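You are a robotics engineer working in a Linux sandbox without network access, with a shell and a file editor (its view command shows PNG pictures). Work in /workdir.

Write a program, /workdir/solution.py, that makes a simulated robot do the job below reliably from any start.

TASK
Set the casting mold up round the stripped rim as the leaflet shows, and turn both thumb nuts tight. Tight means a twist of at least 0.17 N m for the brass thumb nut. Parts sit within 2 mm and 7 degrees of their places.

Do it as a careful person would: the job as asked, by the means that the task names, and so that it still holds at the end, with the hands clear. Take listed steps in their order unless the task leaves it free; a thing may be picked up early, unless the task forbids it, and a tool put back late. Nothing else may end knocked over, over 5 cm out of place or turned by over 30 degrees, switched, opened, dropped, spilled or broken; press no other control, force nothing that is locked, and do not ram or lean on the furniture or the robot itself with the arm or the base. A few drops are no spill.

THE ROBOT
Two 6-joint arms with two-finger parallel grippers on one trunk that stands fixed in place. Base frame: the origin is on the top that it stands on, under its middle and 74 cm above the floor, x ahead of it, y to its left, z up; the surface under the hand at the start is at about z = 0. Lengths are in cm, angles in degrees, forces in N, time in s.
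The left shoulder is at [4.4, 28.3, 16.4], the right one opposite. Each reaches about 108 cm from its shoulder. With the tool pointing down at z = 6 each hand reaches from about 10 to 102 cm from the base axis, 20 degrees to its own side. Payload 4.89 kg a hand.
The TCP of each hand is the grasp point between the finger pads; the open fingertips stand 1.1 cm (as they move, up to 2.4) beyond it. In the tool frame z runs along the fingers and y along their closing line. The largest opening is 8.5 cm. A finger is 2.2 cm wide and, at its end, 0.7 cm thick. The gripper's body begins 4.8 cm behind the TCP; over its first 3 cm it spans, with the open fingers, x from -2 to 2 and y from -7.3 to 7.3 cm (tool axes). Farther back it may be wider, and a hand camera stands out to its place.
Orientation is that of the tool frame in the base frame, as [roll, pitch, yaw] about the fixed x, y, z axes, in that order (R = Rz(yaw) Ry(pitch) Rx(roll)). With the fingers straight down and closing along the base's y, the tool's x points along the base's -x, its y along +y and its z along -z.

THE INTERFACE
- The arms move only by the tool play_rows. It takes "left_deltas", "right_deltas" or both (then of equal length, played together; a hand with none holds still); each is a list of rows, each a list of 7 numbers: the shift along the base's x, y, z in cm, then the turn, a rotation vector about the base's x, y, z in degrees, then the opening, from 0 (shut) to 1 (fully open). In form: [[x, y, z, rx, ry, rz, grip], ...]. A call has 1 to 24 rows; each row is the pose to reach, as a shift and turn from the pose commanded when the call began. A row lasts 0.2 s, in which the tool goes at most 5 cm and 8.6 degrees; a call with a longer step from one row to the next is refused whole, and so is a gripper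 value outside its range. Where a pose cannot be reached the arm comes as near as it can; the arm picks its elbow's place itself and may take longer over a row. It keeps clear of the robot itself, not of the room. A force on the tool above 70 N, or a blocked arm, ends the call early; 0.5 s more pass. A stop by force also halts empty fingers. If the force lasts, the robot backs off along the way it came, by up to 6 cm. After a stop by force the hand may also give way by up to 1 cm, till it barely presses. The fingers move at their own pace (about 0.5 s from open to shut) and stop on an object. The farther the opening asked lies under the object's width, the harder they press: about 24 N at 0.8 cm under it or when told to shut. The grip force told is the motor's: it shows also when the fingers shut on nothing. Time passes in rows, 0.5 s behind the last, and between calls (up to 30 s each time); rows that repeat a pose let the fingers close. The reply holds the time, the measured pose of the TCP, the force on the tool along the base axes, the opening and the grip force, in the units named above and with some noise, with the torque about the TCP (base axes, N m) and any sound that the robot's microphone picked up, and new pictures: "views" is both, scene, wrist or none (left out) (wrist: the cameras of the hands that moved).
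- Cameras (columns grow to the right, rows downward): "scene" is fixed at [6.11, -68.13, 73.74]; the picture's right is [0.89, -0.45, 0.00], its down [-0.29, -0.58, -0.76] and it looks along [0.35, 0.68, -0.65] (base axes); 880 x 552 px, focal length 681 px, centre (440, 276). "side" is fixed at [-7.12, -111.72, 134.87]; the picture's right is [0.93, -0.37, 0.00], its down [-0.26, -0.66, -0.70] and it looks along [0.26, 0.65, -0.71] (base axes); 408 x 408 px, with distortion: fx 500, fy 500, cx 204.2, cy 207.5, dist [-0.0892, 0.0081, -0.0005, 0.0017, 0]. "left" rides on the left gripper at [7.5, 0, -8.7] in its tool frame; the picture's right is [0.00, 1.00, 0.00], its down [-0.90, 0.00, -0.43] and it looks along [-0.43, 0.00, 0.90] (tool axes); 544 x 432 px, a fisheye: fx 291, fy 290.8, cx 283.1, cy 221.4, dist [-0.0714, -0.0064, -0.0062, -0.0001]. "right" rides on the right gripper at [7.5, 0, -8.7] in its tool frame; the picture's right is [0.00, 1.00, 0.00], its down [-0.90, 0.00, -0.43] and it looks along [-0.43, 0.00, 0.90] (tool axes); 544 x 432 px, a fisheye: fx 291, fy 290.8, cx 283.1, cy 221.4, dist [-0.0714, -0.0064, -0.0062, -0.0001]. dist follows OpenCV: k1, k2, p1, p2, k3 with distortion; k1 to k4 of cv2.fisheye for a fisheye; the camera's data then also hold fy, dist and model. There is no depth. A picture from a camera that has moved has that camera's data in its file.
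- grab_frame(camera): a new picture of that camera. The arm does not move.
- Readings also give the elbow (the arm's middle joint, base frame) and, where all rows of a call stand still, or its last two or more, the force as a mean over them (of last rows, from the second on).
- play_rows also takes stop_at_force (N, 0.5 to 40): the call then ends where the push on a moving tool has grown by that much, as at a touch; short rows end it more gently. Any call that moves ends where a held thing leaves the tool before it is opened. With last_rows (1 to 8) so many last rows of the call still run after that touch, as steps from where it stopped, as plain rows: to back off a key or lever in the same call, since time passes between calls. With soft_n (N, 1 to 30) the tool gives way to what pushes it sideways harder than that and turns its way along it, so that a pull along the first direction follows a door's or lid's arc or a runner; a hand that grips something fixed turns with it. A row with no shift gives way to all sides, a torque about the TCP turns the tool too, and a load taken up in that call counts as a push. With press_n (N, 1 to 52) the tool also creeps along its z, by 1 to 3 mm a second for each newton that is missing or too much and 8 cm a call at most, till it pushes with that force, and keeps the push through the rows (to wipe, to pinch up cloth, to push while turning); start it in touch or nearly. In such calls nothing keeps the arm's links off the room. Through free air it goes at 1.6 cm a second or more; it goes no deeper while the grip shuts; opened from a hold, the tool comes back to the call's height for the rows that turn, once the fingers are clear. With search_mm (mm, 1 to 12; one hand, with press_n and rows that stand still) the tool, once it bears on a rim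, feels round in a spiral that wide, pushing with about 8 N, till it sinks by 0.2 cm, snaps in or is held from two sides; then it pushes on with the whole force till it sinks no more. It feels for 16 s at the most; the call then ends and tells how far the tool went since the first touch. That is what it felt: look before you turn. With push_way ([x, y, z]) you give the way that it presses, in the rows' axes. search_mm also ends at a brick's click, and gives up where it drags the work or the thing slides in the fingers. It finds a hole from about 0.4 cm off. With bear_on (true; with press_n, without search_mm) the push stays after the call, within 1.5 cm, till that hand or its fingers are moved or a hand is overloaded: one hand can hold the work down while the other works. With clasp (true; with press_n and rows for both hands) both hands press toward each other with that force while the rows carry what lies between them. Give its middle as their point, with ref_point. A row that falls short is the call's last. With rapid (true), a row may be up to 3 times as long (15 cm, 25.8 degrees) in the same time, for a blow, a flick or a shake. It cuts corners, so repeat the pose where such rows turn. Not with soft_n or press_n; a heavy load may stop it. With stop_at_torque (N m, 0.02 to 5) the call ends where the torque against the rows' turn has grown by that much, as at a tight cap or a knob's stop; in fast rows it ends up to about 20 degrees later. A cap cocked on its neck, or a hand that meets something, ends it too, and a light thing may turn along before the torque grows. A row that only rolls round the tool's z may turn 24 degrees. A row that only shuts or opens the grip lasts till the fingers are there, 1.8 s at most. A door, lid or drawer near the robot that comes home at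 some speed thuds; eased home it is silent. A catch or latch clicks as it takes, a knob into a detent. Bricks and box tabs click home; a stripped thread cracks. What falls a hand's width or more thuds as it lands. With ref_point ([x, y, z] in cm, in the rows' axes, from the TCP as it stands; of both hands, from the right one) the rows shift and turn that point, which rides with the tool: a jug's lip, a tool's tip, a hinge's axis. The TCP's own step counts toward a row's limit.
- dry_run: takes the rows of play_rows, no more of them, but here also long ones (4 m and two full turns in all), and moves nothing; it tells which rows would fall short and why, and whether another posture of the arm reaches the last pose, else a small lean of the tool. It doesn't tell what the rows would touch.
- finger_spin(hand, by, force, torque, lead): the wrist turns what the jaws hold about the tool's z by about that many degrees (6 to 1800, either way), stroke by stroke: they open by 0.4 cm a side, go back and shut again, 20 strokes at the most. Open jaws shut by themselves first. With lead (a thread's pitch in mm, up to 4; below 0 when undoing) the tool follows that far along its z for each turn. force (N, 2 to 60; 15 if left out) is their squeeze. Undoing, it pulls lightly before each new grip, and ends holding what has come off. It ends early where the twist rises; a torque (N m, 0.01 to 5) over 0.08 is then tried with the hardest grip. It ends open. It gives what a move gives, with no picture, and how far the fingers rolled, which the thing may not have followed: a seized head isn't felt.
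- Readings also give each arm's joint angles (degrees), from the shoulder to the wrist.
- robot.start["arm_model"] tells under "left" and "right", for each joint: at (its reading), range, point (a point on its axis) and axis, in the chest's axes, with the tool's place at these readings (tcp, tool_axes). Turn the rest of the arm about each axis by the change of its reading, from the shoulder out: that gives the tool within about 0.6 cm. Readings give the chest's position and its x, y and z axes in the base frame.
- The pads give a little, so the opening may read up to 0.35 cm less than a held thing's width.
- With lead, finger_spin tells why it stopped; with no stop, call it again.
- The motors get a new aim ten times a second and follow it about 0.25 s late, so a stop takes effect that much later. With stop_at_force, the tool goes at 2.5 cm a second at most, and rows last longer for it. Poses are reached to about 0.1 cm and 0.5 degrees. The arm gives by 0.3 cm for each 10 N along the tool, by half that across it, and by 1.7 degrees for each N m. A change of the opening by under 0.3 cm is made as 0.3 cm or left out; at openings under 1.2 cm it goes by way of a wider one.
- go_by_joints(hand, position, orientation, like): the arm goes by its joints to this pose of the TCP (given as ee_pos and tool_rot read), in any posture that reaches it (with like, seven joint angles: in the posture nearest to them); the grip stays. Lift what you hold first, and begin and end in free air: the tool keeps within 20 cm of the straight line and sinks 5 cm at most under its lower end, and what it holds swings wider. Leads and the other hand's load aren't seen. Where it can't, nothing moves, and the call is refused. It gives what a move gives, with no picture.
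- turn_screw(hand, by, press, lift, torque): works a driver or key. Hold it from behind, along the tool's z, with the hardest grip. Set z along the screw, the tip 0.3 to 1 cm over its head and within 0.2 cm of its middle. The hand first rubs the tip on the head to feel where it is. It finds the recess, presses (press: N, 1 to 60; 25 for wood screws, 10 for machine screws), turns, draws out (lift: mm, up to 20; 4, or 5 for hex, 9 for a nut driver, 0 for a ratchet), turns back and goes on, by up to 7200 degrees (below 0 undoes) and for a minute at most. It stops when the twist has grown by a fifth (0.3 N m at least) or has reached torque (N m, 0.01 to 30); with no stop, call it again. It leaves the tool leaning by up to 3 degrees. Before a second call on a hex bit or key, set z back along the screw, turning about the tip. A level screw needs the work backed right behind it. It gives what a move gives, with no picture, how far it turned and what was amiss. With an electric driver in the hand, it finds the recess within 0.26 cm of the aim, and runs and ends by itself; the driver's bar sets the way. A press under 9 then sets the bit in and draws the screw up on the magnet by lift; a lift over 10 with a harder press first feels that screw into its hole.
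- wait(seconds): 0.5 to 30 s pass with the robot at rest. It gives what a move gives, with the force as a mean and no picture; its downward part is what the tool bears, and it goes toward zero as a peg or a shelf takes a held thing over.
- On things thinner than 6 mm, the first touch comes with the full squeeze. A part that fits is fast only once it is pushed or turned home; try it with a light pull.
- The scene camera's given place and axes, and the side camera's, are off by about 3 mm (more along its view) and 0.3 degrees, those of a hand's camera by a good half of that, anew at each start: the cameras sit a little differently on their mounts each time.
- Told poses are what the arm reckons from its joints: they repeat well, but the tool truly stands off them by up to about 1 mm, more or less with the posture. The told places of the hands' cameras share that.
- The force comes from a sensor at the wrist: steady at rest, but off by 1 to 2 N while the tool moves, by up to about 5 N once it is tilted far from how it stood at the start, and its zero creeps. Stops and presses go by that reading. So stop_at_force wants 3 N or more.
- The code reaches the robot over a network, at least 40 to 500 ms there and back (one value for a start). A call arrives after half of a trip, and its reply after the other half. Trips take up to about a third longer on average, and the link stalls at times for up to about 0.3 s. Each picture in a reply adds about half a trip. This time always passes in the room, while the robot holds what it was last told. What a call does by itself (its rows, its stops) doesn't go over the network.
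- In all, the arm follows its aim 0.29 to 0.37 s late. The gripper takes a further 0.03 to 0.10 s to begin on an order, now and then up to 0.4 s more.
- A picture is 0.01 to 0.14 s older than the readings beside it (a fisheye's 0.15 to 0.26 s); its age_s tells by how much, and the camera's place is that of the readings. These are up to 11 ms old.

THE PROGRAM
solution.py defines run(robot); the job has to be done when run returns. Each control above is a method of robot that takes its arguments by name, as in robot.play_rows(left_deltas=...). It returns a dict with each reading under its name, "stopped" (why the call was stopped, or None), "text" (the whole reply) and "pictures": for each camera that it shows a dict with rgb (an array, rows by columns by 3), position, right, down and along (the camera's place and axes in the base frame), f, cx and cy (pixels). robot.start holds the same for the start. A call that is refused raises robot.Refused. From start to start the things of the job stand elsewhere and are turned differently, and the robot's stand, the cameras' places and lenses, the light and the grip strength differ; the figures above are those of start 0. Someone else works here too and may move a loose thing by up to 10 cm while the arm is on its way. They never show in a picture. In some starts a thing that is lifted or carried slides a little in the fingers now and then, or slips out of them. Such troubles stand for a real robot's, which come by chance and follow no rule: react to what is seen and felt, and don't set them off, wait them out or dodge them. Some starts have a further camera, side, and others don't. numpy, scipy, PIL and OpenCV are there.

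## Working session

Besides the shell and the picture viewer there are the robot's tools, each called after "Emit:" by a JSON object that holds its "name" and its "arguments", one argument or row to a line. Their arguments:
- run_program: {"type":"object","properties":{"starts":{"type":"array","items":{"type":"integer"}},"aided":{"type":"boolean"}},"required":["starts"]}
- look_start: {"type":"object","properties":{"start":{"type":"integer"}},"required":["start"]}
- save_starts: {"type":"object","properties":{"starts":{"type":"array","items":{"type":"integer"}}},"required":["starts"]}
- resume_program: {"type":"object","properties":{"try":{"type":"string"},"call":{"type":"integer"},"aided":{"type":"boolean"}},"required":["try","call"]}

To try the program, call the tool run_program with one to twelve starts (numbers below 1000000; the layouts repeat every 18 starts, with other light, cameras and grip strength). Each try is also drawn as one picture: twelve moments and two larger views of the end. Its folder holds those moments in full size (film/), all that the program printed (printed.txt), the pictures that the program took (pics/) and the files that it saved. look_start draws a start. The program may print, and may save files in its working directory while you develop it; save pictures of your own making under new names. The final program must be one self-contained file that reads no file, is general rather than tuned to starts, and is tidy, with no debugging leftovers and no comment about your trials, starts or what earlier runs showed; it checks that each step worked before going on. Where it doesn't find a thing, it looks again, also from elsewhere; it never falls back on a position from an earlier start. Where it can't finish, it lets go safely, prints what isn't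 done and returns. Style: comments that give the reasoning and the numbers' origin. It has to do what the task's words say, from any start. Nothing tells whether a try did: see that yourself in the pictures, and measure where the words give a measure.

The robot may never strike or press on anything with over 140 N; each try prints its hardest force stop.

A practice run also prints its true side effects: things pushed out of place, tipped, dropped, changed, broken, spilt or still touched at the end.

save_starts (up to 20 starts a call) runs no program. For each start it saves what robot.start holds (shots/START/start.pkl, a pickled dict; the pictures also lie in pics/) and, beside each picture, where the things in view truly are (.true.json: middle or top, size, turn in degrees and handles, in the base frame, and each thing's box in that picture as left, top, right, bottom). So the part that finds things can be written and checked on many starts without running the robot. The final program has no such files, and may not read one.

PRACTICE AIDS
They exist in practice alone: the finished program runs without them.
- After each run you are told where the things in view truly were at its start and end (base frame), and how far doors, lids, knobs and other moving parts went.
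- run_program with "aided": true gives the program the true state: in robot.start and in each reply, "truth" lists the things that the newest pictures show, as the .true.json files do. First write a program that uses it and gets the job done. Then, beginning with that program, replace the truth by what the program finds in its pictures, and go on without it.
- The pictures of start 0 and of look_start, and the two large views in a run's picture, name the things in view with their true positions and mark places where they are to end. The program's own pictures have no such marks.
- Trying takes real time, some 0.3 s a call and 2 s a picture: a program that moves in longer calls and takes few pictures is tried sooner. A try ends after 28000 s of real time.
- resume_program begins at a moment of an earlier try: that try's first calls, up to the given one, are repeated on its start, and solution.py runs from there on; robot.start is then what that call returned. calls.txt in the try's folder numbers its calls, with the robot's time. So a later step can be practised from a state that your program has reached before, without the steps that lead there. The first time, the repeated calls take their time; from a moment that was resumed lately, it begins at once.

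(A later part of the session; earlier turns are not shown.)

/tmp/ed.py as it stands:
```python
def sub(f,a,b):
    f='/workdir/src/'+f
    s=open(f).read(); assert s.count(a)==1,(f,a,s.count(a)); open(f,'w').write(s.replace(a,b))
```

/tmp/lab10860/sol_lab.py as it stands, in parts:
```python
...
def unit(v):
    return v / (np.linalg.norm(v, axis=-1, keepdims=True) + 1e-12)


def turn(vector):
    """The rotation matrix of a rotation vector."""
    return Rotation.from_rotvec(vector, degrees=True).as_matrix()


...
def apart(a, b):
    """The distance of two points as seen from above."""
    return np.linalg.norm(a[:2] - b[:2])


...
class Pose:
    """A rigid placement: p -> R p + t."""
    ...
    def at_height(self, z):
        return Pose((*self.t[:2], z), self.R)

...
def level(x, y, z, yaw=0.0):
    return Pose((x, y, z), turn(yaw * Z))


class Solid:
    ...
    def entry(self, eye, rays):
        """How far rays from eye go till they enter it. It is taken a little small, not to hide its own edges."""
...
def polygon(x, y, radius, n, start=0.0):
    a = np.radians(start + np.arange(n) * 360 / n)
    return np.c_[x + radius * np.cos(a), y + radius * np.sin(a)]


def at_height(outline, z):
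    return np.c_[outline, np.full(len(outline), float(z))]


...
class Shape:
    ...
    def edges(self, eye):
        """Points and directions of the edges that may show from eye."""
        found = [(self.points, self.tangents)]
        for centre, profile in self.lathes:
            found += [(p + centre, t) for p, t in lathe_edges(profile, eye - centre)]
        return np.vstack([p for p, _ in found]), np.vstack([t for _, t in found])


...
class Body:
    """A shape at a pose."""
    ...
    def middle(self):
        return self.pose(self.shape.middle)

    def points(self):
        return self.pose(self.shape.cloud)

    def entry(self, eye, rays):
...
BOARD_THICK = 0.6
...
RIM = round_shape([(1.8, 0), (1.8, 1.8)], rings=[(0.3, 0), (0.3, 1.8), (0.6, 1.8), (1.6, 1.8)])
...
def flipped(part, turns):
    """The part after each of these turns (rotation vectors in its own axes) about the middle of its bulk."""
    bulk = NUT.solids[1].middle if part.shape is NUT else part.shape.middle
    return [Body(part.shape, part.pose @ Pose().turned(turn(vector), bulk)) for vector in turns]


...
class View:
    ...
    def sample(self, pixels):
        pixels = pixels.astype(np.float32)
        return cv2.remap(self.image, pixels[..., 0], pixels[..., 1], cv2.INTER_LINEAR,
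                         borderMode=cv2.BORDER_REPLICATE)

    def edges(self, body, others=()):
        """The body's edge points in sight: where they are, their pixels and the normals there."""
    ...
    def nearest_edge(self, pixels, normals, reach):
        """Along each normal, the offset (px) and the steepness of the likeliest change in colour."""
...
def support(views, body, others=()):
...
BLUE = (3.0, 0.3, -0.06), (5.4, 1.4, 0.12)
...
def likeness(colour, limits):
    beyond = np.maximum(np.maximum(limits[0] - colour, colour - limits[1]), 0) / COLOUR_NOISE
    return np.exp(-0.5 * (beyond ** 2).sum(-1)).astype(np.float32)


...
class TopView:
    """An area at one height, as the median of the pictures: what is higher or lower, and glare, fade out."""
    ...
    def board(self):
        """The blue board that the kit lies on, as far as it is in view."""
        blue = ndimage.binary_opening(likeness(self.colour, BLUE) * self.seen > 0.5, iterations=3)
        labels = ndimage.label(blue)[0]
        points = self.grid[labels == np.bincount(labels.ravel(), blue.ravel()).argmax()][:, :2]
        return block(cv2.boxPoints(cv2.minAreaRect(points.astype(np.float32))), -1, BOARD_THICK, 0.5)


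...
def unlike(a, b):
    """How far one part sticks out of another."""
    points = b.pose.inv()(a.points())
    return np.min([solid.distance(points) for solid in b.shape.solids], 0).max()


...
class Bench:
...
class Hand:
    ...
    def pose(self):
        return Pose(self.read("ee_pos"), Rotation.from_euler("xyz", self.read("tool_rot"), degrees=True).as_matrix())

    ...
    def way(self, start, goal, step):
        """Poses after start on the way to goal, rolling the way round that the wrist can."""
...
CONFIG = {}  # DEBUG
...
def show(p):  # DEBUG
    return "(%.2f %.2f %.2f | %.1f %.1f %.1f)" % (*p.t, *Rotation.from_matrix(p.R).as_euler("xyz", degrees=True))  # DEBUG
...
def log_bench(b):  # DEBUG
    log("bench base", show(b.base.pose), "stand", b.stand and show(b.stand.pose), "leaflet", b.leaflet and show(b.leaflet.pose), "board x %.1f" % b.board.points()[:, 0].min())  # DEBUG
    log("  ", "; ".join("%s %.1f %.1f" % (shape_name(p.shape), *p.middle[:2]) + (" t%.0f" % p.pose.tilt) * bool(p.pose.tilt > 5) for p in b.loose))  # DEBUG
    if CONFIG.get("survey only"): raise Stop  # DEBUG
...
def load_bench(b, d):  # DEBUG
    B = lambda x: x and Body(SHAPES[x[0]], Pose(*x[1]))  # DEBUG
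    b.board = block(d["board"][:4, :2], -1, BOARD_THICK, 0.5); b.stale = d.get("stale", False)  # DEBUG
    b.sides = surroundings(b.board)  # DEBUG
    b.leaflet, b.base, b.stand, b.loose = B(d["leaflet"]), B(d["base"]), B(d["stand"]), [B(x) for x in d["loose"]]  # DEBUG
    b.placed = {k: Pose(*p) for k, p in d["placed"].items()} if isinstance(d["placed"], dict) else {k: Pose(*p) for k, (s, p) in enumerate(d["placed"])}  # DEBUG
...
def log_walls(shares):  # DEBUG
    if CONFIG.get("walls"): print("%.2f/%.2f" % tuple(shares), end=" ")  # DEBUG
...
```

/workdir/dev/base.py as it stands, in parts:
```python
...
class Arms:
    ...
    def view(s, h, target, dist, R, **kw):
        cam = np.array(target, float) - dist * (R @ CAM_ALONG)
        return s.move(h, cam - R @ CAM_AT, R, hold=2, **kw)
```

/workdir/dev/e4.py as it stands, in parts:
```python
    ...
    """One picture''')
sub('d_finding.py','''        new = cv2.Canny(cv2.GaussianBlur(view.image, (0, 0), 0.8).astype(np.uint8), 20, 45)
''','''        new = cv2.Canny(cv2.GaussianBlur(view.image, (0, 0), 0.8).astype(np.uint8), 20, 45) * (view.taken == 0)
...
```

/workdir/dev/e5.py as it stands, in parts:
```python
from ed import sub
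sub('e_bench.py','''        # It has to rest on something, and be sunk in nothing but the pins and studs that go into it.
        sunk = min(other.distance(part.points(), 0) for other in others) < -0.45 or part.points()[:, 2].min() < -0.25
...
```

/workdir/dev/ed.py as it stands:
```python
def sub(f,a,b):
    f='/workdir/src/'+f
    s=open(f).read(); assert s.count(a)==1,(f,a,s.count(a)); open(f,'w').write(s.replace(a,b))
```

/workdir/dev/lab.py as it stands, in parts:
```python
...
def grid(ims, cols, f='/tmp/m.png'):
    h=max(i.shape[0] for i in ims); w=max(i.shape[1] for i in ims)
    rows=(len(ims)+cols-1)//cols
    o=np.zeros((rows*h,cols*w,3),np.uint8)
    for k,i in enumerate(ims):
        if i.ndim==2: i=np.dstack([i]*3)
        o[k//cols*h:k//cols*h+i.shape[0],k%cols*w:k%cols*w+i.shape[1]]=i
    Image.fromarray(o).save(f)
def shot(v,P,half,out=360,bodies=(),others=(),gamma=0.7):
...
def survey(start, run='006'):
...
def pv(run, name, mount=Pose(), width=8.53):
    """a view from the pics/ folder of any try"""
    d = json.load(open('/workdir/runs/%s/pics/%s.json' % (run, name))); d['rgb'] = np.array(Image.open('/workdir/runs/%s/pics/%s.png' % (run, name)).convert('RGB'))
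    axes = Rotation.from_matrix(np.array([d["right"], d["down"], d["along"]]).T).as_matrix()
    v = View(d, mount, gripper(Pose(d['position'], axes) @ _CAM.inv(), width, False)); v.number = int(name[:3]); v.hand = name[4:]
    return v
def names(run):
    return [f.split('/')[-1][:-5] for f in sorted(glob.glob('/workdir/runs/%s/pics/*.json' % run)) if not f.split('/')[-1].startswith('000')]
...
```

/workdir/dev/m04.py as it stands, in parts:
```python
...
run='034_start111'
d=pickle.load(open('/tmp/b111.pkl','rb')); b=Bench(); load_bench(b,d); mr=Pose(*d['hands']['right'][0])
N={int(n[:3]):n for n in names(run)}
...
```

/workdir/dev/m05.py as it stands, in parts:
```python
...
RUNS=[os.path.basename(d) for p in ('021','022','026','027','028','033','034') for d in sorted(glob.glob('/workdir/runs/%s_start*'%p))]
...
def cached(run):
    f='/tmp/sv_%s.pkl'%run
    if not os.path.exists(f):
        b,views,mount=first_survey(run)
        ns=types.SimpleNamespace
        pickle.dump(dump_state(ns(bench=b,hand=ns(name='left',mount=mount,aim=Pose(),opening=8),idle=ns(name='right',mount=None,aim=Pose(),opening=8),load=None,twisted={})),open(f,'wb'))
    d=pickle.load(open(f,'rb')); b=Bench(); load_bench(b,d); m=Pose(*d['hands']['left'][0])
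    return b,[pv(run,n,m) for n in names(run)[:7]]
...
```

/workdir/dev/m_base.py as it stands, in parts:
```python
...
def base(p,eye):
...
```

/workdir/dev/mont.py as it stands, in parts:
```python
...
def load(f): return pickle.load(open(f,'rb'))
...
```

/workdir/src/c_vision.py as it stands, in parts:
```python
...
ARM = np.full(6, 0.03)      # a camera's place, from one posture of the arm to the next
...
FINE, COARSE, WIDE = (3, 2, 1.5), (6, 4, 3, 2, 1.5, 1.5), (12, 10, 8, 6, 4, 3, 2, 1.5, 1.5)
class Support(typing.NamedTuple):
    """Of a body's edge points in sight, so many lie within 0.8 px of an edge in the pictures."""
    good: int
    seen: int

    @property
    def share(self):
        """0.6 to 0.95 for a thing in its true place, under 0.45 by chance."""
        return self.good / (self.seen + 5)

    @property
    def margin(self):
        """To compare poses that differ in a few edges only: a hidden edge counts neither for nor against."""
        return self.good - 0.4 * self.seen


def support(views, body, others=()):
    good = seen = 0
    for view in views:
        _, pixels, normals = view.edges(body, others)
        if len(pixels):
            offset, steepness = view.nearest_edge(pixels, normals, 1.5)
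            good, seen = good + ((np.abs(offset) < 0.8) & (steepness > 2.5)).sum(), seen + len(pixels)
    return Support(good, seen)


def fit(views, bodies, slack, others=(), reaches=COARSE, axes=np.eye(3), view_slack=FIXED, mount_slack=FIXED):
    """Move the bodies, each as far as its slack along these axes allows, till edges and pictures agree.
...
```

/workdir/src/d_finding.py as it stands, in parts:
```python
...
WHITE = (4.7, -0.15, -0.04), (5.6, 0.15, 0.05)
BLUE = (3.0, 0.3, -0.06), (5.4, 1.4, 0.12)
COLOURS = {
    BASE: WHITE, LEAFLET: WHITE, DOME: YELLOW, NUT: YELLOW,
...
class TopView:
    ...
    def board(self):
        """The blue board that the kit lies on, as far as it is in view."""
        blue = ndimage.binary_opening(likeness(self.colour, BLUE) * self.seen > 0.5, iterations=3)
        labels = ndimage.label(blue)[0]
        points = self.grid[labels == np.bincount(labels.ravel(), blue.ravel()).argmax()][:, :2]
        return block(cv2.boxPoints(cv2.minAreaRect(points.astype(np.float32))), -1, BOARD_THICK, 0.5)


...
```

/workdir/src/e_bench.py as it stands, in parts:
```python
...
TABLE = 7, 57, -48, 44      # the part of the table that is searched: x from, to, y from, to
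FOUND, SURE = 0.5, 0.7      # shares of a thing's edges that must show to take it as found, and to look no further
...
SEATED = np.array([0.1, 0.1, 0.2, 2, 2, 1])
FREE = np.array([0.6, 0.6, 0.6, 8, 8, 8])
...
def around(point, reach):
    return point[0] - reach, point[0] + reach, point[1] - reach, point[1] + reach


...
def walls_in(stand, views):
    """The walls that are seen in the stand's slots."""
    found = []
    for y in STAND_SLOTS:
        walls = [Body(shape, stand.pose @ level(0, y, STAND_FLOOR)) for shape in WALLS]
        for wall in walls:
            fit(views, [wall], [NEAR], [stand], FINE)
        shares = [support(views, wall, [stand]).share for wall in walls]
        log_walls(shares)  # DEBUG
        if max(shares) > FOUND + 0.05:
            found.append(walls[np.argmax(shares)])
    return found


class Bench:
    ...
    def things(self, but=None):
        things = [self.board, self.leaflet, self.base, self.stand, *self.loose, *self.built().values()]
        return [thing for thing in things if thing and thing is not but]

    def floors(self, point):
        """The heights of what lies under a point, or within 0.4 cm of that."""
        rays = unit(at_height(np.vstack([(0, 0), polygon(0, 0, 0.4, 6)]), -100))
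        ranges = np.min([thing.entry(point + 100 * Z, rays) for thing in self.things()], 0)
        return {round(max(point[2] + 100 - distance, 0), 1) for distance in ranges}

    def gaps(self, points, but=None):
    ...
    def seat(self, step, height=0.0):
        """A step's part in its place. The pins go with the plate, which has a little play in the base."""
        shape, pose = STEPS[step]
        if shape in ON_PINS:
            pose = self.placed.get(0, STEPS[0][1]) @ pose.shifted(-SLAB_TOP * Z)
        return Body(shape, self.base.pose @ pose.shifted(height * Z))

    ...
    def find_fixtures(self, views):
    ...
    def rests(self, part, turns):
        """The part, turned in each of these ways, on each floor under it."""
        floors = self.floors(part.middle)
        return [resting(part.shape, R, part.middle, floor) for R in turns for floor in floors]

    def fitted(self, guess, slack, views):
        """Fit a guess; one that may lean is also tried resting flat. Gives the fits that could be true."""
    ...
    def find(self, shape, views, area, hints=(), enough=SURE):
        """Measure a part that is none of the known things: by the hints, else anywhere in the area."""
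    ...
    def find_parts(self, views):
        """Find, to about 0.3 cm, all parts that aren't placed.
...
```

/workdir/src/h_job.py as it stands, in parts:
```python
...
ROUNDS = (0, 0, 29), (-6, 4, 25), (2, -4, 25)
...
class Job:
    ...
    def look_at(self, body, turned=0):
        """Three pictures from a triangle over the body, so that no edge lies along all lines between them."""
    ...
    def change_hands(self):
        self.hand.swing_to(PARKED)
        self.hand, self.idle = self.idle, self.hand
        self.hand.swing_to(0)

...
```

```bash
cd /workdir/dev; python3 - <<'E'
from ed import sub
sub('e_bench.py', '''        shares = [support(views, wall, [stand]).share for wall in walls]
        log_walls(shares)  # DEBUG
        if max(shares) > FOUND + 0.05:
            found.append(walls[np.argmax(shares)])
''','''        supports = [support(views, wall, [stand]) for wall in walls]
        if max(shown.share for shown in supports) > FOUND + 0.05:
            # Most of a short wall's edges also lie on a long one, so what decides is whether the further ones show.
            found.append(walls[np.argmax([shown.good - FOUND * shown.seen for shown in supports])])
''')
sub('e_bench.py', '''    def floors(self, point):
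        """The heights of what lies under a point, or within 0.4 cm of that."""
        rays = unit(at_height(np.vstack([(0, 0), polygon(0, 0, 0.4, 6)]), -100))
        ranges = np.min([thing.entry(point + 100 * Z, rays) for thing in self.things()], 0)
        return {round(max(point[2] + 100 - distance, 0), 1) for distance in ranges}
''','''    def floors(self, part):
        """The heights of what lies under a part's middle, or so near that the part may rest on its edge."""
        eye, reach = part.middle + 100 * Z, np.clip(0.4 * part.shape.size[1], 0.4, 1.5)
        rays = unit(at_height(np.vstack([(0, 0), polygon(0, 0, reach, 6)]), -100))
        ranges = np.min([thing.entry(eye, rays) for thing in self.things()], 0)
        return {round(max(eye[2] - distance, 0), 1) for distance in ranges}
''')
sub('e_bench.py','floors = self.floors(part.middle)','floors = self.floors(part)')
E
timeout 500 python3 m05.py 3,12,10
```

```text
021_start28 L10 t9 16 RIM 0.91 t180/0
022_start39 L3 t13 38 RIM 0.60 t0/14
026_start46 L10 t9 16 RIM 0.84 t180/0
027_start100 L10 t9 16 RIM 0.93 t180/0
027_start102 L12 t9 24 RIM 0.89 t168/14
028_start57 L3 t10 24 RIM 0.71 t0/14
033_start64 L10 t8 16 RIM 0.82 t180/0
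033_start66 L12 t10 24 RIM 0.95 t167/14
034_start111 L3 t10 26 RIM 0.66 t0/14
034_start118 L10 t8 16 RIM 0.92 t180/0
```

```bash
cd /workdir/dev; cat > m08.py <<'E'
from lab import *
run='034_start111'
d=pickle.load(open('/tmp/b111.pkl','rb')); b=Bench(); load_bench(b,d); mr=Pose(*d['hands']['right'][0])
N={int(n[:3]):n for n in names(run)}
rim=Body(RIM,Pose((17.12,17.91,0.52),turn((0,-14,0))))
ims=[]
for k in (487,496,498,501,516,518,520,522,524,526,317,321):
    v=pv(run,N[k],mr); ims.append(shot(v,rim.middle,45,300,gamma=1))
    out=[]
    for w in flipped(rim,180*np.array([0*Z,X])):
        _,px,n=v.edges(w); o,s=v.nearest_edge(px,n,1.5); c=v.sample(px[None])[0]; good=(abs(o)<0.8)&(s>2.5)
        out.append('good %d seen %d burnt-bad min>250: %d max>250: %d mean>245: %d'%(good.sum(),len(px),((c.min(1)>250)&~good).sum(),((c.max(1)>250)&~good).sum(),((c.mean(1)>245)&~good).sum()))
    print(k,' | '.join(out))
grid(ims,4)
E
python3 m08.py
```

```text
487 good 57 seen 210 burnt-bad min>250: 115 max>250: 149 mean>245: 148 | good 40 seen 122 burnt-bad min>250: 45 max>250: 78 mean>245: 77
496 good 103 seen 237 burnt-bad min>250: 77 max>250: 110 mean>245: 113 | good 72 seen 149 burnt-bad min>250: 30 max>250: 53 mean>245: 56
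498 good 35 seen 64 burnt-bad min>250: 9 max>250: 19 mean>245: 19 | good 35 seen 55 burnt-bad min>250: 0 max>250: 10 mean>245: 10
501 good 134 seen 242 burnt-bad min>250: 57 max>250: 96 mean>245: 96 | good 106 seen 154 burnt-bad min>250: 13 max>250: 36 mean>245: 36
516 good 120 seen 242 burnt-bad min>250: 70 max>250: 103 mean>245: 106 | good 97 seen 154 burnt-bad min>250: 20 max>250: 38 mean>245: 41
518 good 102 seen 208 burnt-bad min>250: 55 max>250: 91 mean>245: 86 | good 85 seen 133 burnt-bad min>250: 11 max>250: 33 mean>245: 28
520 good 134 seen 197 burnt-bad min>250: 41 max>250: 62 mean>245: 48 | good 78 seen 109 burnt-bad min>250: 13 max>250: 30 mean>245: 16
522 good 103 seen 242 burnt-bad min>250: 78 max>250: 126 mean>245: 126 | good 73 seen 154 burnt-bad min>250: 38 max>250: 68 mean>245: 68
524 good 48 seen 97 burnt-bad min>250: 20 max>250: 44 mean>245: 39 | good 41 seen 75 burnt-bad min>250: 6 max>250: 29 mean>245: 24
526 good 156 seen 209 burnt-bad min>250: 8 max>250: 14 mean>245: 12 | good 90 seen 121 burnt-bad min>250: 0 max>250: 4 mean>245: 4
317 good 142 seen 203 burnt-bad min>250: 4 max>250: 27 mean>245: 24 | good 84 seen 115 burnt-bad min>250: 0 max>250: 13 mean>245: 11
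321 good 170 seen 207 burnt-bad min>250: 26 max>250: 34 mean>245: 31 | good 116 seen 126 burnt-bad min>250: 0 max>250: 7 mean>245: 4
```

View /tmp/m.png

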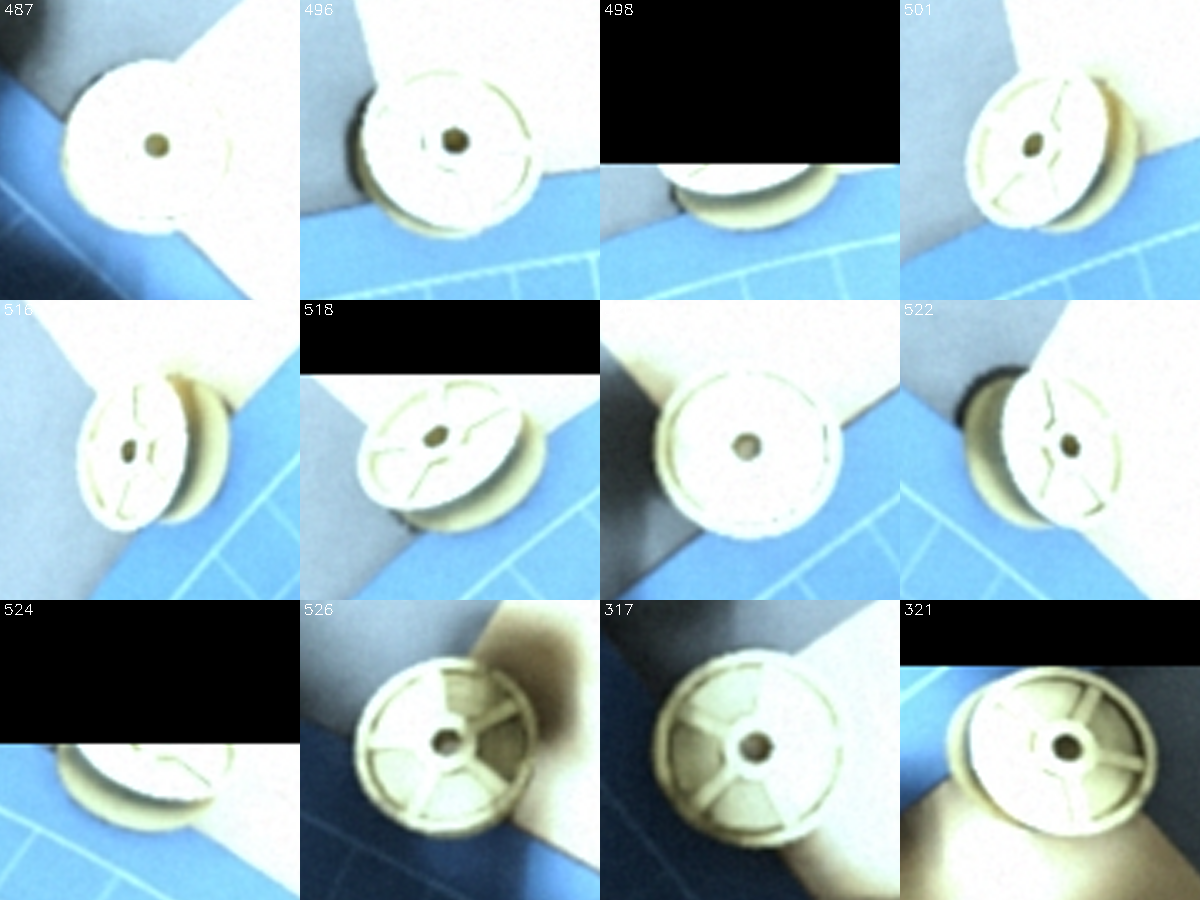

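```bash
cd /workdir/dev; grep -n "Support(\|\.find(\|% found\|%d/%d" ../src/*.py | cut -c1-200; sed -n 20,45p ../src/e_bench.py; sed -n 208,262p ../src/e_bench.py; sed -n 14,30p ../src/h_job.py;  sed -n 52,160p ../src/h_job.py
```

```text
../src/c_vision.py:109:class Support(typing.NamedTuple):
../src/c_vision.py:132:    return Support(good, seen)
../src/e_bench.py:240:            while self.missing(shape) and (part := self.find(shape, views, TABLE, enough=FOUND + 0.05)):
../src/e_bench.py:254:                part = self.find(seat.shape, views, around(seat.middle, 12), [([seat], FREE)])
../src/h_job.py:147:            found = bench.find(shape, views, around(part.middle, 12 + shape.size[0] / 2),
../src/h_job.py:377:            log("  in hand", view.number, (self.load.middle - before).round(2), "tilt %.1f" % (hand.pose @ self.load.pose).tilt, ["%d/%d" % found for found in supports])  # DEBUG
class Fit(typing.NamedTuple):
    merit: float
    share: float
    slack: np.ndarray
    part: Body


def levelled(pose):
    return Pose(pose.t, turn(heading(pose.R[:, 0]) * Z))


def around(point, reach):
    return point[0] - reach, point[0] + reach, point[1] - reach, point[1] + reach


def surroundings(board):
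    """What isn't measured: things lie beyond the board's ends, and the room's wall stands behind its 54 cm."""
    (near, right, _), (_, left, _) = board.points().min(0), board.points().max(0)
    return [block(rectangle(10, 80, left + 2, left + 42), 0, 15, 5.0),
            block(rectangle(10, 80, right - 1, right - 41), 0, 15, 5.0),
            block(rectangle(near + 54, near + 90, -100, 100), 0, 100, 20.0)]


def walls_in(stand, views):
    """The walls that are seen in the stand's slots."""
    found = []
        for blob in blobs(shape, traces, area):
            parts = poses_by_colour(shape, traces, blob)
            if parts and shape in ROUND:
                # A small part's outline tells little of how it is turned.
                yield self.rests(parts[0], turns), FLAT
            yield parts, FREE

    def find(self, shape, views, area, hints=(), enough=SURE):
        """Measure a part that is none of the known things: by the hints, else anywhere in the area."""
        fits, rest = [], [view.without(self.things()) for view in views]
        for parts, slack in itertools.chain(hints, self.guesses(shape, rest, area)):
            fits += [fitted for part in parts for fitted in self.fitted(part, slack, rest)]
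            if any(fitted.share > enough and fitted.slack is not FREE for fitted in fits):
                break
        log_fits(shape, views, fits)  # DEBUG
        if fits:
            _, _, slack, part = max(fits, key=lambda fitted: fitted.merit)
            fit(views, [part], [slack], self.things(self.leaflet), FINE, view_slack=ARM)
            return part

    def missing(self, shape):
        """How many parts of this shape are neither placed nor known to lie somewhere."""
        return sum(other is shape for other, _ in STEPS) - sum(thing.shape is shape for thing in self.things())

    def find_parts(self, views):
        """Find, to about 0.3 cm, all parts that aren't placed.
        A small part fits into a big one of its colour, so the big ones go first."""
        self.loose = []
        for wall in walls_in(self.stand, views) if self.stand else ():
            if self.missing(wall.shape):
                self.loose.append(wall)
        for shape in (PLATE, FRAME, *WALLS, *ROUND):
            while self.missing(shape) and (part := self.find(shape, views, TABLE, enough=FOUND + 0.05)):
                self.loose.append(part)
        self.stale = False

    def review(self, views):
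        """The pins are short, so a touch can knock a part off them. One that is seen to have left its seat counts
        as loose again. In its seat, a part shows 0.58 of its edges and 0.48 of its colour at the least."""
        for step, seat in self.built().items():
            if seat.shape not in ON_PINS:
                continue
            pose, part = self.placed.pop(step), self.seat(step)
            fit(views, [part], [SEATED], self.things())
            shown = support(views, part, self.things())
            if shown.seen > 40 and shown.share < 0.55:
                part = self.find(seat.shape, views, around(seat.middle, 12), [([seat], FREE)])
                log("  review", step, shown, part and show(part.pose))  # DEBUG
            if part and np.linalg.norm(part.middle - self.seat(step).middle) > 0.4:
                self.loose.append(part)
            elif part or colour_share(views, seat, self.things()) > 0.25:
                self.placed[step] = pose




class Job:
    def __init__(self, robot):
        readings = dict(robot.start)
        self.hand, self.idle = Hand(robot, "left", readings), Hand(robot, "right", readings)
        self.bench = Bench()
        self.load = None        # the held part, with its pose in the tool's axes
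        self.hold = None        # how it was taken
        self.failed = []        # the tool's poses in which taking a part went wrong
        self.misses = 0         # how often that has happened since a part was last moved
        self.rounds = itertools.cycle(ROUNDS)
        self.twisted = {}       # for each nut that has been turned, whether the wrist felt it go tight

    # --- Moving and looking ------------------------------------------------------

    def room(self, pose, limit, opening, but=None, stretch=1.0, load=None):
    def look_from(self, pose):
        """Take a picture from that pose, or from the nearest that is free and in reach."""
        hand = self.hand
        inward = ((35, 0, 0) - pose.t) * (1, 1, 0)
        for share in (0, 0.1, 0.2, 0.35, 0.5):
            there = hand.reachable(pose.shifted(share * inward))
            while self.bench.base and there.t[2] < HIGH and self.room(there, 2.0, FULL_OPEN) < 2.0:
                there = there.shifted(Z)
            if hand.reaches(there):
                return hand.look(*(self.route(there) if self.bench.base else [there]))
        raise Trouble(f"the {hand.name} hand can't get there to look")

    def look_at(self, body, turned=0):
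        """Three pictures from a triangle over the body, so that no edge lies along all lines between them."""
        hand = self.hand
        hand.opening = FULL_OPEN
        roll = np.clip(hand.roll(hand.aim), -100, 100)
        yaw = hand.bearing(body.middle) + roll - np.copysign(turned, roll)
        above = Pose(body.middle, pointing(yaw)).at_height(max(body.points()[:, 2].max() + 7, 11))
        poses = [above @ Pose((x, y, 0)) for x, y in ((0, -7), (-8, 0), (0, 7))]
        if apart(poses[2].t, hand.aim.t) < apart(poses[0].t, hand.aim.t):
            poses.reverse()
        return [self.look_from(pose) for pose in poses]

    def change_hands(self):
        self.hand.swing_to(PARKED)
        self.hand, self.idle = self.idle, self.hand
        self.hand.swing_to(0)

    # --- Getting to know the table -------------------------------------------------

    def survey(self):
        hand, bench = self.hand, self.bench
        hand.opening = FULL_OPEN
        stops = at_height(SURVEY, 0) + next(self.rounds)
        hand.move(hand.reachable(hand.aim.at_height(max(hand.aim.t[2], stops[0, 2]))))
        views = [self.look_from(Pose(stop, pointing(0))) for stop in stops]
        bench.find_fixtures(views)
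        if not hand.mount:
            self.calibrate()
            for view in views:
                view.pose = view.told @ hand.mount
            bench.find_fixtures(views)
        if CONFIG.get("survey only"): raise Stop  # DEBUG
        bench.find_parts(views)
        log_bench(bench)  # DEBUG

    def calibrate(self):
        """The camera may sit 0.2 cm off its told place. Seen with the hand turned five ways, the base must stay
        where it is, and that tells the error. Each picture is fitted before the next, so none starts far off."""
        hand, bench, views, mount = self.hand, self.bench, [], Pose()
        hand.opening = FULL_OPEN
        base, others = Body(BASE, bench.base.pose), bench.things(bench.base)
        sight = turn(-(CAMERA_TILT - 5) * Y) @ Z        # a little over the fingers
        for yaw, lean in ((0, 0), (50, 0), (-60, 0), (-90, 25), (-130, -15)):
            R = pointing(hand.side * yaw, lean)
            views.append(self.look_from(Pose(base.pose(3 * Z) - R @ (CAMERA_AT + 22 * sight), R)))
            for view in views:
                view.pose = view.told @ mount
            # The board's height is known, and tells how far the camera sits along its view.
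            base.pose = levelled(base.pose).at_height(BOARD_THICK)
            mount = mount @ fit(views, [base], [FLAT * (1, 1, 0.02, 1, 1, 1)], others, WIDE,
                                view_slack=ARM, mount_slack=MOUNT)
        share = support(views, base, others).share
        log("mount", hand.name, show(mount), show(base.pose), "%.2f" % share)  # DEBUG
        if share < FOUND:
            bench.stale = True
            raise Trouble(f"the {hand.name} camera could not be checked on the base")
        hand.mount, bench.base = mount, base

    def candidate(self, step):
        """The loose part to use for a step: of two alike the nearer, which may also be in the other's way."""
        bench, shape = self.bench, STEPS[step][0]
        if bench.stale or not any(part.shape is shape for part in bench.loose):
            self.survey()
        parts = [part for part in bench.loose if part.shape is shape]
        if not parts:
            bench.refuted = []
            raise Trouble("it is nowhere in sight")
        return min(parts, key=lambda part: apart(part.middle, bench.seat(step).middle))

    def inspect(self, step, part):
        """Look at a part from close by, and follow it if it has rolled on or been moved."""
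        bench, shape, misses = self.bench, part.shape, 0
        for _ in range(4):
            if self.idle.serves(part.middle) and not self.hand.serves(part.middle):
                self.change_hands()
            if not self.hand.mount:
                self.calibrate()
            views = self.look_at(part, 70 * misses)
            at_mold = bench.base.distance(part.middle[None] * (1, 1, 0) + Z, 2) < 2
            if at_mold:
                bench.measure(views, bench.loose, ARM)
            seats = [bench.seat(step, height) for height in (0, 0.6) if at_mold]
            bench.loose.remove(part)
            found = bench.find(shape, views, around(part.middle, 12 + shape.size[0] / 2),
                               [(seats, SEATED), ([part], FREE)])
            # On its side, the rim hardly shows its faces from above; it keeps the way round that it had.
            if found and shape is RIM and 60 < found.pose.tilt < 120 and found.pose.R[:, 2] @ part.pose.R[:, 2] < -0.7:
                found, = flipped(found, [180 * X])
            misses += not found
            if misses == 2:
                break
            bench.loose.append(found or part)
            if found and apart(found.middle, part.middle) < 2.5:
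                if at_mold:
                    bench.review(views)
                return found
            part = found or part
```

```bash
cd /workdir/dev; python3 - <<'E'
from ed import sub
sub('c_vision.py','''    """Of a body's edge points in sight, so many lie within 0.8 px of an edge in the pictures."""
    good: int
    seen: int
''','''    """Of a body's edge points in sight, so many lie within 0.8 px of an edge in the pictures,
    and so many of the others where those are burnt out to white."""
    good: int
    seen: int
    burnt: int
''')
sub('c_vision.py','''        """To compare poses that differ in a few edges only: a hidden edge counts neither for nor against."""
        return self.good - 0.4 * self.seen
''','''        """To compare poses that differ in a few edges only: one that can't show counts neither for nor against."""
        return self.good - 0.4 * (self.seen - self.burnt)
''')
sub('c_vision.py','''    good = seen = 0
''','''    counts = np.zeros(3, int)
''')
sub('c_vision.py','''            good, seen = good + ((np.abs(offset) < 0.8) & (steepness > 2.5)).sum(), seen + len(pixels)
    return Support(good, seen)
''','''            good, burnt = (np.abs(offset) < 0.8) & (steepness > 2.5), view.sample(pixels[None])[0].min(1) > 250
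            counts += good.sum(), len(good), (burnt & ~good).sum()
    return Support(*counts)
''')
sub('h_job.py','["%d/%d" % found for','["%d/%d" % found[:2] for')
sub('e_bench.py','''def walls_in(stand, views):''','''def kept_in(pose, board):
    """That pose of a hand, which spans 10 cm each way, moved clear of the room's wall and of the tall things
    that stand from 15 cm beyond the board's right end."""
    near, right, _ = board.points().min(0)
    return Pose((min(pose.t[0], near + 42), max(pose.t[1], right - 3), pose.t[2]), pose.R)


def walls_in(stand, views):''')
sub('e_bench.py','''        """Measure a part that is none of the known things: by the hints, else anywhere in the area."""
''','''        """Measure a part that is none of the known things: by the hints, else anywhere in the area.
        Returns the part, or None, and the share of its edges that show."""
''')
sub('e_bench.py','''        if fits:
            _, _, slack, part = max(fits, key=lambda fitted: fitted.merit)
            fit(views, [part], [slack], self.things(self.leaflet), FINE, view_slack=ARM)
            return part
''','''        if not fits:
            return None, 0
        _, share, slack, part = max(fits, key=lambda fitted: fitted.merit)
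        fit(views, [part], [slack], self.things(self.leaflet), FINE, view_slack=ARM)
        return part, share
''')
sub('e_bench.py','(part := self.find(shape, views, TABLE, enough=FOUND + 0.05))','(part := self.find(shape, views, TABLE, enough=FOUND + 0.05)[0])')
sub('e_bench.py','part = self.find(seat.shape,','part, _ = self.find(seat.shape,')
sub('h_job.py','''        poses = [above @ Pose((x, y, 0)) for x, y in ((0, -7), (-8, 0), (0, 7))]
''','''        poses = [kept_in(above @ Pose((x, y, 0)), self.bench.board) for x, y in ((0, -7), (-8, 0), (0, 7))]
''')
sub('h_job.py','''        self.rounds = itertools.cycle(ROUNDS)
''','''        self.rounds = itertools.cycle(ROUNDS)
        self.in_vain = False    # no part has been confirmed since the table was last looked over
''')
sub('h_job.py','''    def survey(self):
        hand, bench = self.hand, self.bench
''','''    def survey(self):
        # The two cameras differ in brightness, and what is lost in glare in one may show in the other.
        if self.in_vain:
            self.change_hands()
        hand, bench, self.in_vain = self.hand, self.bench, True
''')
sub('h_job.py','''        for _ in range(4):
            if self.idle.serves''','''        for look in range(4):
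            if self.idle.serves''')
sub('h_job.py','self.look_at(part, 70 * misses)','self.look_at(part, 70 * (look > 0))')
sub('h_job.py','''            found = bench.find(shape, views, around(part.middle, 12 + shape.size[0] / 2),
                               [(seats, SEATED), ([part], FREE)])
''','''            found, share = bench.find(shape, views, around(part.middle, 12 + shape.size[0] / 2),
                                      [(seats, SEATED), ([part], FREE)])
''')
sub('h_job.py','''            if found and apart(found.middle, part.middle) < 2.5:
                if at_mold:
''','''            # Among thousands of guesses, one may fit the wood's grain fairly well, but not twice in the same way.
            if found and (apart(found.middle, part.middle) < 2.5 if share > SURE else unlike(found, part) < 0.3):
                self.in_vain = False
                if at_mold:
''')
E
cat > m09.py <<'E'
from lab import *
from multiprocessing import Pool
CONFIG['keep']=1; CONFIG['quiet']=1
run='034_start111'
d=pickle.load(open('/tmp/b111.pkl','rb')); mr=Pose(*d['hands']['right'][0])
N={int(n[:3]):n for n in names(run)}
def job(ks):
    b=Bench(); load_bench(b,d); vs=[pv(run,N[k],mr) for k in ks]
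    if len(ks)>3:
        b.find_fixtures(vs); b.find_parts(vs); p=b.board.points(); print(ks[0],'board',p.min(0).round(1),p.max(0).round(1)); log_bench(b)
    else:
        f,s=b.find(RIM,vs,around(np.array((17,18)),13.8),[([Body(RIM,level(17.2,17.6,0.6))],FREE)]); print(ks,f and (f.middle.round(1),f.pose.tilt),s)
Pool(2).map(job,[(151,153,155,157,159,162,164),(169,171,173,175,177,179,181),(208,210,212,214,216,218,220),(496,498,501),(516,518,520),(522,524,526)],1)
E
python3 m09.py; grep -h -A3 'carton leaflet' -r ../shots/0/pics/*.true.json | python3 -c "
import sys,json
for l in sys.stdin:
    try: print([t for t in json.loads(l)['things'] if 'carton leaflet' in t['name']])
    except Exception as e: pass" | head -2
```

```text
151 board [  7. -45.  -1.] [56.8 27.2  0.6]
bench base (38.29 -9.01 0.59 | 0.1 0.0 -90.0) stand (30.30 17.48 0.64 | -0.0 -0.1 90.0) leaflet (51.80 -8.80 0.60 | 0.0 0.0 0.0) board x 7.0
   LONG_WALL 35.4 17.5; LONG_WALL 32.0 17.5; SHORT_WALL 28.6 17.5; SHORT_WALL 25.2 17.5; FRAME 33.0 -34.7; CONE 27.2 -8.4; RIM 33.5 17.3 t72; NUT 27.1 -22.9; NUT 20.6 -9.0
169 board [  7. -45.  -1.] [56.8 27.2  0.6]
bench base (38.29 -9.02 0.59 | 0.0 0.1 -90.0) stand (30.30 17.52 0.57 | 0.0 -0.1 90.0) leaflet (51.60 -7.80 0.60 | 0.0 0.0 0.0) board x 7.0
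   LONG_WALL 35.4 17.5; LONG_WALL 32.0 17.5; SHORT_WALL 28.7 17.5; SHORT_WALL 25.3 17.5; FRAME 33.0 -34.7; CONE 27.2 -8.4; RIM 42.9 -47.2 t125; NUT 27.1 -22.9; NUT 20.6 -9.0
208 board [  7. -45.  -1.] [56.8 27.   0.6]
bench base (38.30 -9.00 0.60 | 0.1 0.1 -90.1) stand (30.29 17.50 0.58 | 0.0 -0.1 90.1) leaflet (51.80 -8.40 0.60 | 0.0 0.0 0.0) board x 7.0
   LONG_WALL 35.4 17.5; LONG_WALL 32.1 17.5; SHORT_WALL 28.5 17.5; SHORT_WALL 25.3 17.5; FRAME 33.0 -34.7; CONE 27.2 -8.4; RIM 35.2 -48.3 t90; NUT 27.1 -22.9; NUT 14.6 42.0 t90
```

```bash
cd /workdir/dev; cat > m10.py <<'E'
from m05 import *
def stats(vs,y0):
    low=TopView(vs,TABLE,BOARD_THICK,0.2); g=low.grid
    board=(g[...,0]>19)&(g[...,0]<50)&(abs(g[...,1]-y0)<34)&low.seen; mat=(g[...,0]>9)&(g[...,0]<17)&(abs(g[...,1]-y0-0)<15)&low.seen
    p=low.board().points()
    return low,'board br %s g %s L %s| mat br %s g %s L %s | x %.1f y %.1f %.1f'%(np.percentile(low.colour[board][:,1],[25,50,90]).round(2),np.percentile(low.colour[board][:,2],[30,50,80]).round(2),np.percentile(low.colour[board][:,0],[20,80]).round(1),np.percentile(low.colour[mat][:,1],[50,95]).round(2),np.percentile(low.colour[mat][:,2],[50]).round(2),np.percentile(low.colour[mat][:,0],[50]).round(1),p[:,0].min(),p[:,1].min()-y0,p[:,1].max()-y0)
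def job(run):
    b,vs=cached(run); return run[4:]+' '+stats(vs,round(b.base.middle[1]))[1]
if __name__=='__main__':
    R=Pool(2).map(job,RUNS,1)
    R.sort(key=lambda s:-float(s.split('mat br [')[1].split()[0]))
    print('\n'.join(R[:8]+R[-5:]))
    print(sorted(float(s.split('| x ')[1].split()[0]) for s in R))
    run='034_start111'; d=pickle.load(open('/tmp/b111.pkl','rb')); mr=Pose(*d['hands']['right'][0]); N={int(n[:3]):n for n in names(run)}
    low,s=stats([pv(run,N[k],mr) for k in (208,210,212,214,216,218,220)],-9); print('111 right',s)
    low2,s=stats(cached(run)[1],-9)
    f=lambda l:[np.uint8(np.clip(l.colour[...,1]*150+100,0,255)),np.uint8(255*likeness(l.colour,BLUE))]
    grid(f(low)+f(low2),4)
E
time python3 m10.py
```

```text
start34 board br [0.41 0.81 0.91] g [0.05 0.06 0.07] L [4.6 5. ]| mat br [0.24 0.26] g [0.02] L [5.] | x 7.0 y -36.0 36.0
start104 board br [0.57 0.76 0.88] g [0.01 0.02 0.03] L [4.5 4.9]| mat br [0.19 0.2 ] g [-0.02] L [5.] | x 16.6 y -36.0 35.6
start37 board br [0.39 0.72 0.83] g [0.03 0.04 0.05] L [4.7 5.1]| mat br [0.18 0.19] g [-0.] L [5.1] | x 17.4 y -36.0 36.0
start52 board br [0.31 0.69 0.8 ] g [0.06 0.06 0.08] L [4.8 5.1]| mat br [0.18 0.19] g [0.03] L [5.2] | x 17.4 y -35.8 35.8
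start69 board br [0.32 0.74 0.84] g [0.03 0.04 0.05] L [4.5 4.9]| mat br [0.17 0.18] g [-0.] L [4.9] | x 17.2 y -36.0 35.8
start106 board br [0.31 0.65 0.76] g [0.02 0.03 0.04] L [4.8 5.1]| mat br [0.15 0.16] g [-0.01] L [5.2] | x 17.6 y -36.0 35.8
start55 board br [0.35 0.69 0.79] g [0.03 0.04 0.06] L [4.7 5.1]| mat br [0.14 0.16] g [0.01] L [5.2] | x 17.6 y -36.0 35.8
start113 board br [0.34 0.71 0.82] g [0.01 0.02 0.04] L [4.4 4.7]| mat br [0.14 0.16] g [-0.01] L [4.8] | x 17.4 y -35.8 35.6
start110 board br [0.08 0.51 0.61] g [0.01 0.02 0.04] L [4.5 4.9]| mat br [-0.05 -0.03] g [-0.01] L [4.9] | x 17.6 y -35.6 35.8
start118 board br [0.07 0.48 0.56] g [0.04 0.05 0.06] L [4.7 5. ]| mat br [-0.05 -0.04] g [0.02] L [5.1] | x 17.8 y -35.6 35.8
start53 board br [0.05 0.48 0.58] g [0.   0.01 0.03] L [4.5 4.9]| mat br [-0.07 -0.06] g [-0.02] L [4.9] | x 17.8 y -35.8 35.6
start58 board br [0.16 0.44 0.52] g [0.02 0.02 0.03] L [4.8 5.2]| mat br [-0.07 -0.06] g [-0.01] L [5.2] | x 17.8 y -35.6 35.6
start27 board br [0.11 0.48 0.59] g [0.   0.01 0.03] L [4.4 4.9]| mat br [-0.09 -0.08] g [-0.01] L [5.] | x 17.8 y -35.8 35.8
[7.0, 16.6, 17.2, 17.4, 17.4, 17.4, 17.4, 17.4, 17.6, 17.6, 17.6, 17.6, 17.6, 17.6, 17.6, 17.6, 17.6, 17.6, 17.6, 17.6, 17.6, 17.6, 17.6, 17.6, 17.6, 17.6, 17.6, 17.6, 17.6, 17.6, 17.6, 17.6, 17.6, 17.6, 17.6, 17.6, 17.6, 17.6, 17.6, 17.8, 17.8, 17.8, 17.8, 17.8, 17.8, 17.8, 17.8, 17.8, 17.8, 17.8, 17.8, 17.8, 17.8, 17.8, 17.8, 17.8]
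111 right board br [0.62 0.76 0.9 ] g [0.08 0.09 0.1 ] L [5.  5.3]| mat br [0.29 0.3 ] g [0.04] L [5.3] | x 7.0 y -36.0 36.0
real	0m10.288s
user	0m16.314s
sys	0m1.065s
```

View /tmp/m.png

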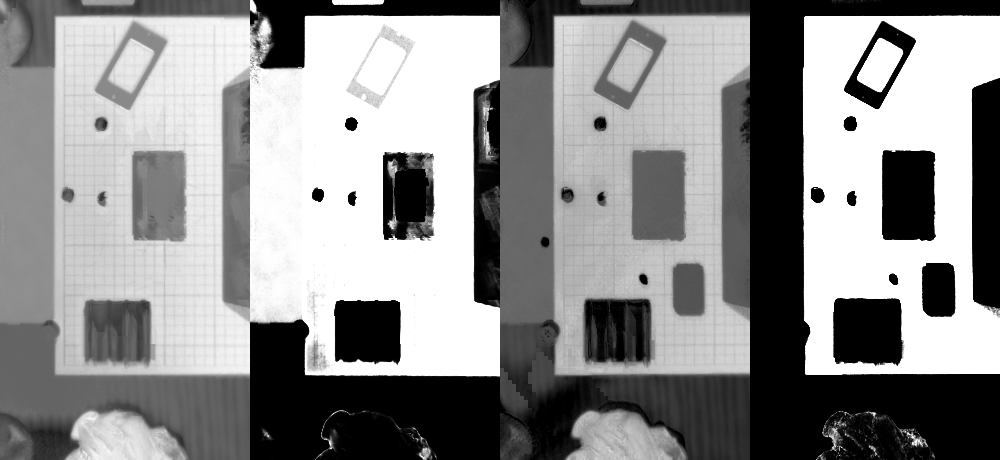

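```bash
cd /workdir/dev; python3 - <<'E'
from ed import sub
sub('d_finding.py','''        """The blue board that the kit lies on, as far as it is in view."""
        blue = ndimage.binary_opening(likeness(self.colour, BLUE) * self.seen > 0.5, iterations=3)
''','''        """The blue board that the kit lies on, as far as it is in view; it fills about half of the area.
        The grey mat beside it is 0.5 less blue. A camera's cast shifts both alike, so the limit is put between them."""
        _, blueness, greenness = np.moveaxis(self.colour, -1, 0)
        blue = (blueness > np.percentile(blueness[self.seen], 75) - 0.25) & (greenness < 0.2) & self.seen
        blue = ndimage.binary_opening(blue, iterations=3)
''')
sub('d_finding.py','''BLUE = (3.0, 0.3, -0.06), (5.4, 1.4, 0.12)
''','')
E
cat > m11.py <<'E'
from m05 import *
def ext(vs,y0):
    p=TopView(vs,TABLE,BOARD_THICK,0.2).board().points(); return p[:,0].min(),p[:,0].max(),p[:,1].min()-y0,p[:,1].max()-y0
def job(run):
    b,vs=cached(run); return ext(vs,round(b.base.middle[1]))
R=np.array(Pool(2).map(job,RUNS,1)); print(R.min(0).round(1),R.mean(0).round(2),R.max(0).round(1))
run='034_start111'; d=pickle.load(open('/tmp/b111.pkl','rb')); mr=Pose(*d['hands']['right'][0]); ns=names(run); I=[int(n[:3]) for n in ns]
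for k in (151,169,208,225,242,259,289,336,563,780):
    i=I.index(k); print(k,np.round(ext([pv(run,n,mr) for n in ns[i:i+7]],-9),1))
E
python3 m11.py; sed -i 's/^Pool(2).map(job,\(.*\),1)$/[job(x) for x in \1]/' m09.py; python3 m09.py
```

```text
[ 17.6  56.8 -36.   35.4] [ 17.8   56.8  -35.72  35.64] [ 18.   56.8 -35.4  35.8]
151 [ 17.8  56.8 -35.6  35.6]
169 [ 17.8  56.8 -35.8  35.8]
208 [ 17.8  56.8 -35.8  35.6]
225 [ 17.8  56.8 -35.8  35.6]
242 [ 17.8  56.8 -35.8  35.6]
259 [ 17.8  56.8 -35.6  35.6]
289 [ 17.8  56.8 -35.8  35.6]
336 [ 17.8  56.8 -35.8  35.6]
563 [ 17.8  56.8 -35.8  35.6]
780 [ 17.8  56.8 -35.8  35.6]
151 board [ 17.8 -44.6  -1. ] [56.8 26.6  0.6]
bench base (38.29 -9.01 0.59 | 0.1 0.0 -90.0) stand (30.30 17.48 0.64 | -0.0 -0.1 90.0) leaflet (51.80 -8.80 0.60 | 0.0 0.0 0.0) board x 17.8
   LONG_WALL 35.4 17.5; LONG_WALL 32.0 17.5; SHORT_WALL 28.6 17.5; SHORT_WALL 25.2 17.5; FRAME 33.0 -34.7; CONE 27.2 -8.4; NUT 27.1 -22.9; NUT 20.6 -9.0
169 board [ 17.8 -44.8  -1. ] [56.8 26.8  0.6]
bench base (38.29 -9.02 0.59 | 0.0 0.1 -90.0) stand (30.30 17.52 0.57 | 0.0 -0.1 90.0) leaflet (51.60 -7.80 0.60 | 0.0 0.0 0.0) board x 17.8
   LONG_WALL 35.4 17.5; LONG_WALL 32.0 17.5; SHORT_WALL 28.7 17.5; SHORT_WALL 25.3 17.5; FRAME 33.0 -34.7; CONE 27.2 -8.4; NUT 27.1 -22.9; NUT 20.6 -9.0
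208 board [ 17.8 -44.8  -1. ] [56.8 26.6  0.6]
bench base (38.30 -9.00 0.60 | 0.1 0.1 -90.1) stand (30.29 17.50 0.58 | 0.0 -0.1 90.1) leaflet (51.80 -8.40 0.60 | 0.0 0.0 0.0) board x 17.8
   LONG_WALL 35.4 17.5; LONG_WALL 32.1 17.5; SHORT_WALL 28.5 17.5; SHORT_WALL 25.3 17.5; FRAME 33.0 -34.7; CONE 27.2 -8.4; RIM 35.0 -47.6 t90; NUT 27.1 -22.9; NUT 14.5 42.7 t90
(496, 498, 501) (array([16.9, 17.9,  1.4]), np.float64(12.863059292005188)) 0.5953307392996109
(516, 518, 520) (array([27.1, 17.5,  3.9]), np.float64(101.0980371233615)) 0.6255813953488372
(522, 524, 526) (array([16.9, 17.9,  1.4]), np.float64(12.28087779854334)) 0.7134502923976608
```

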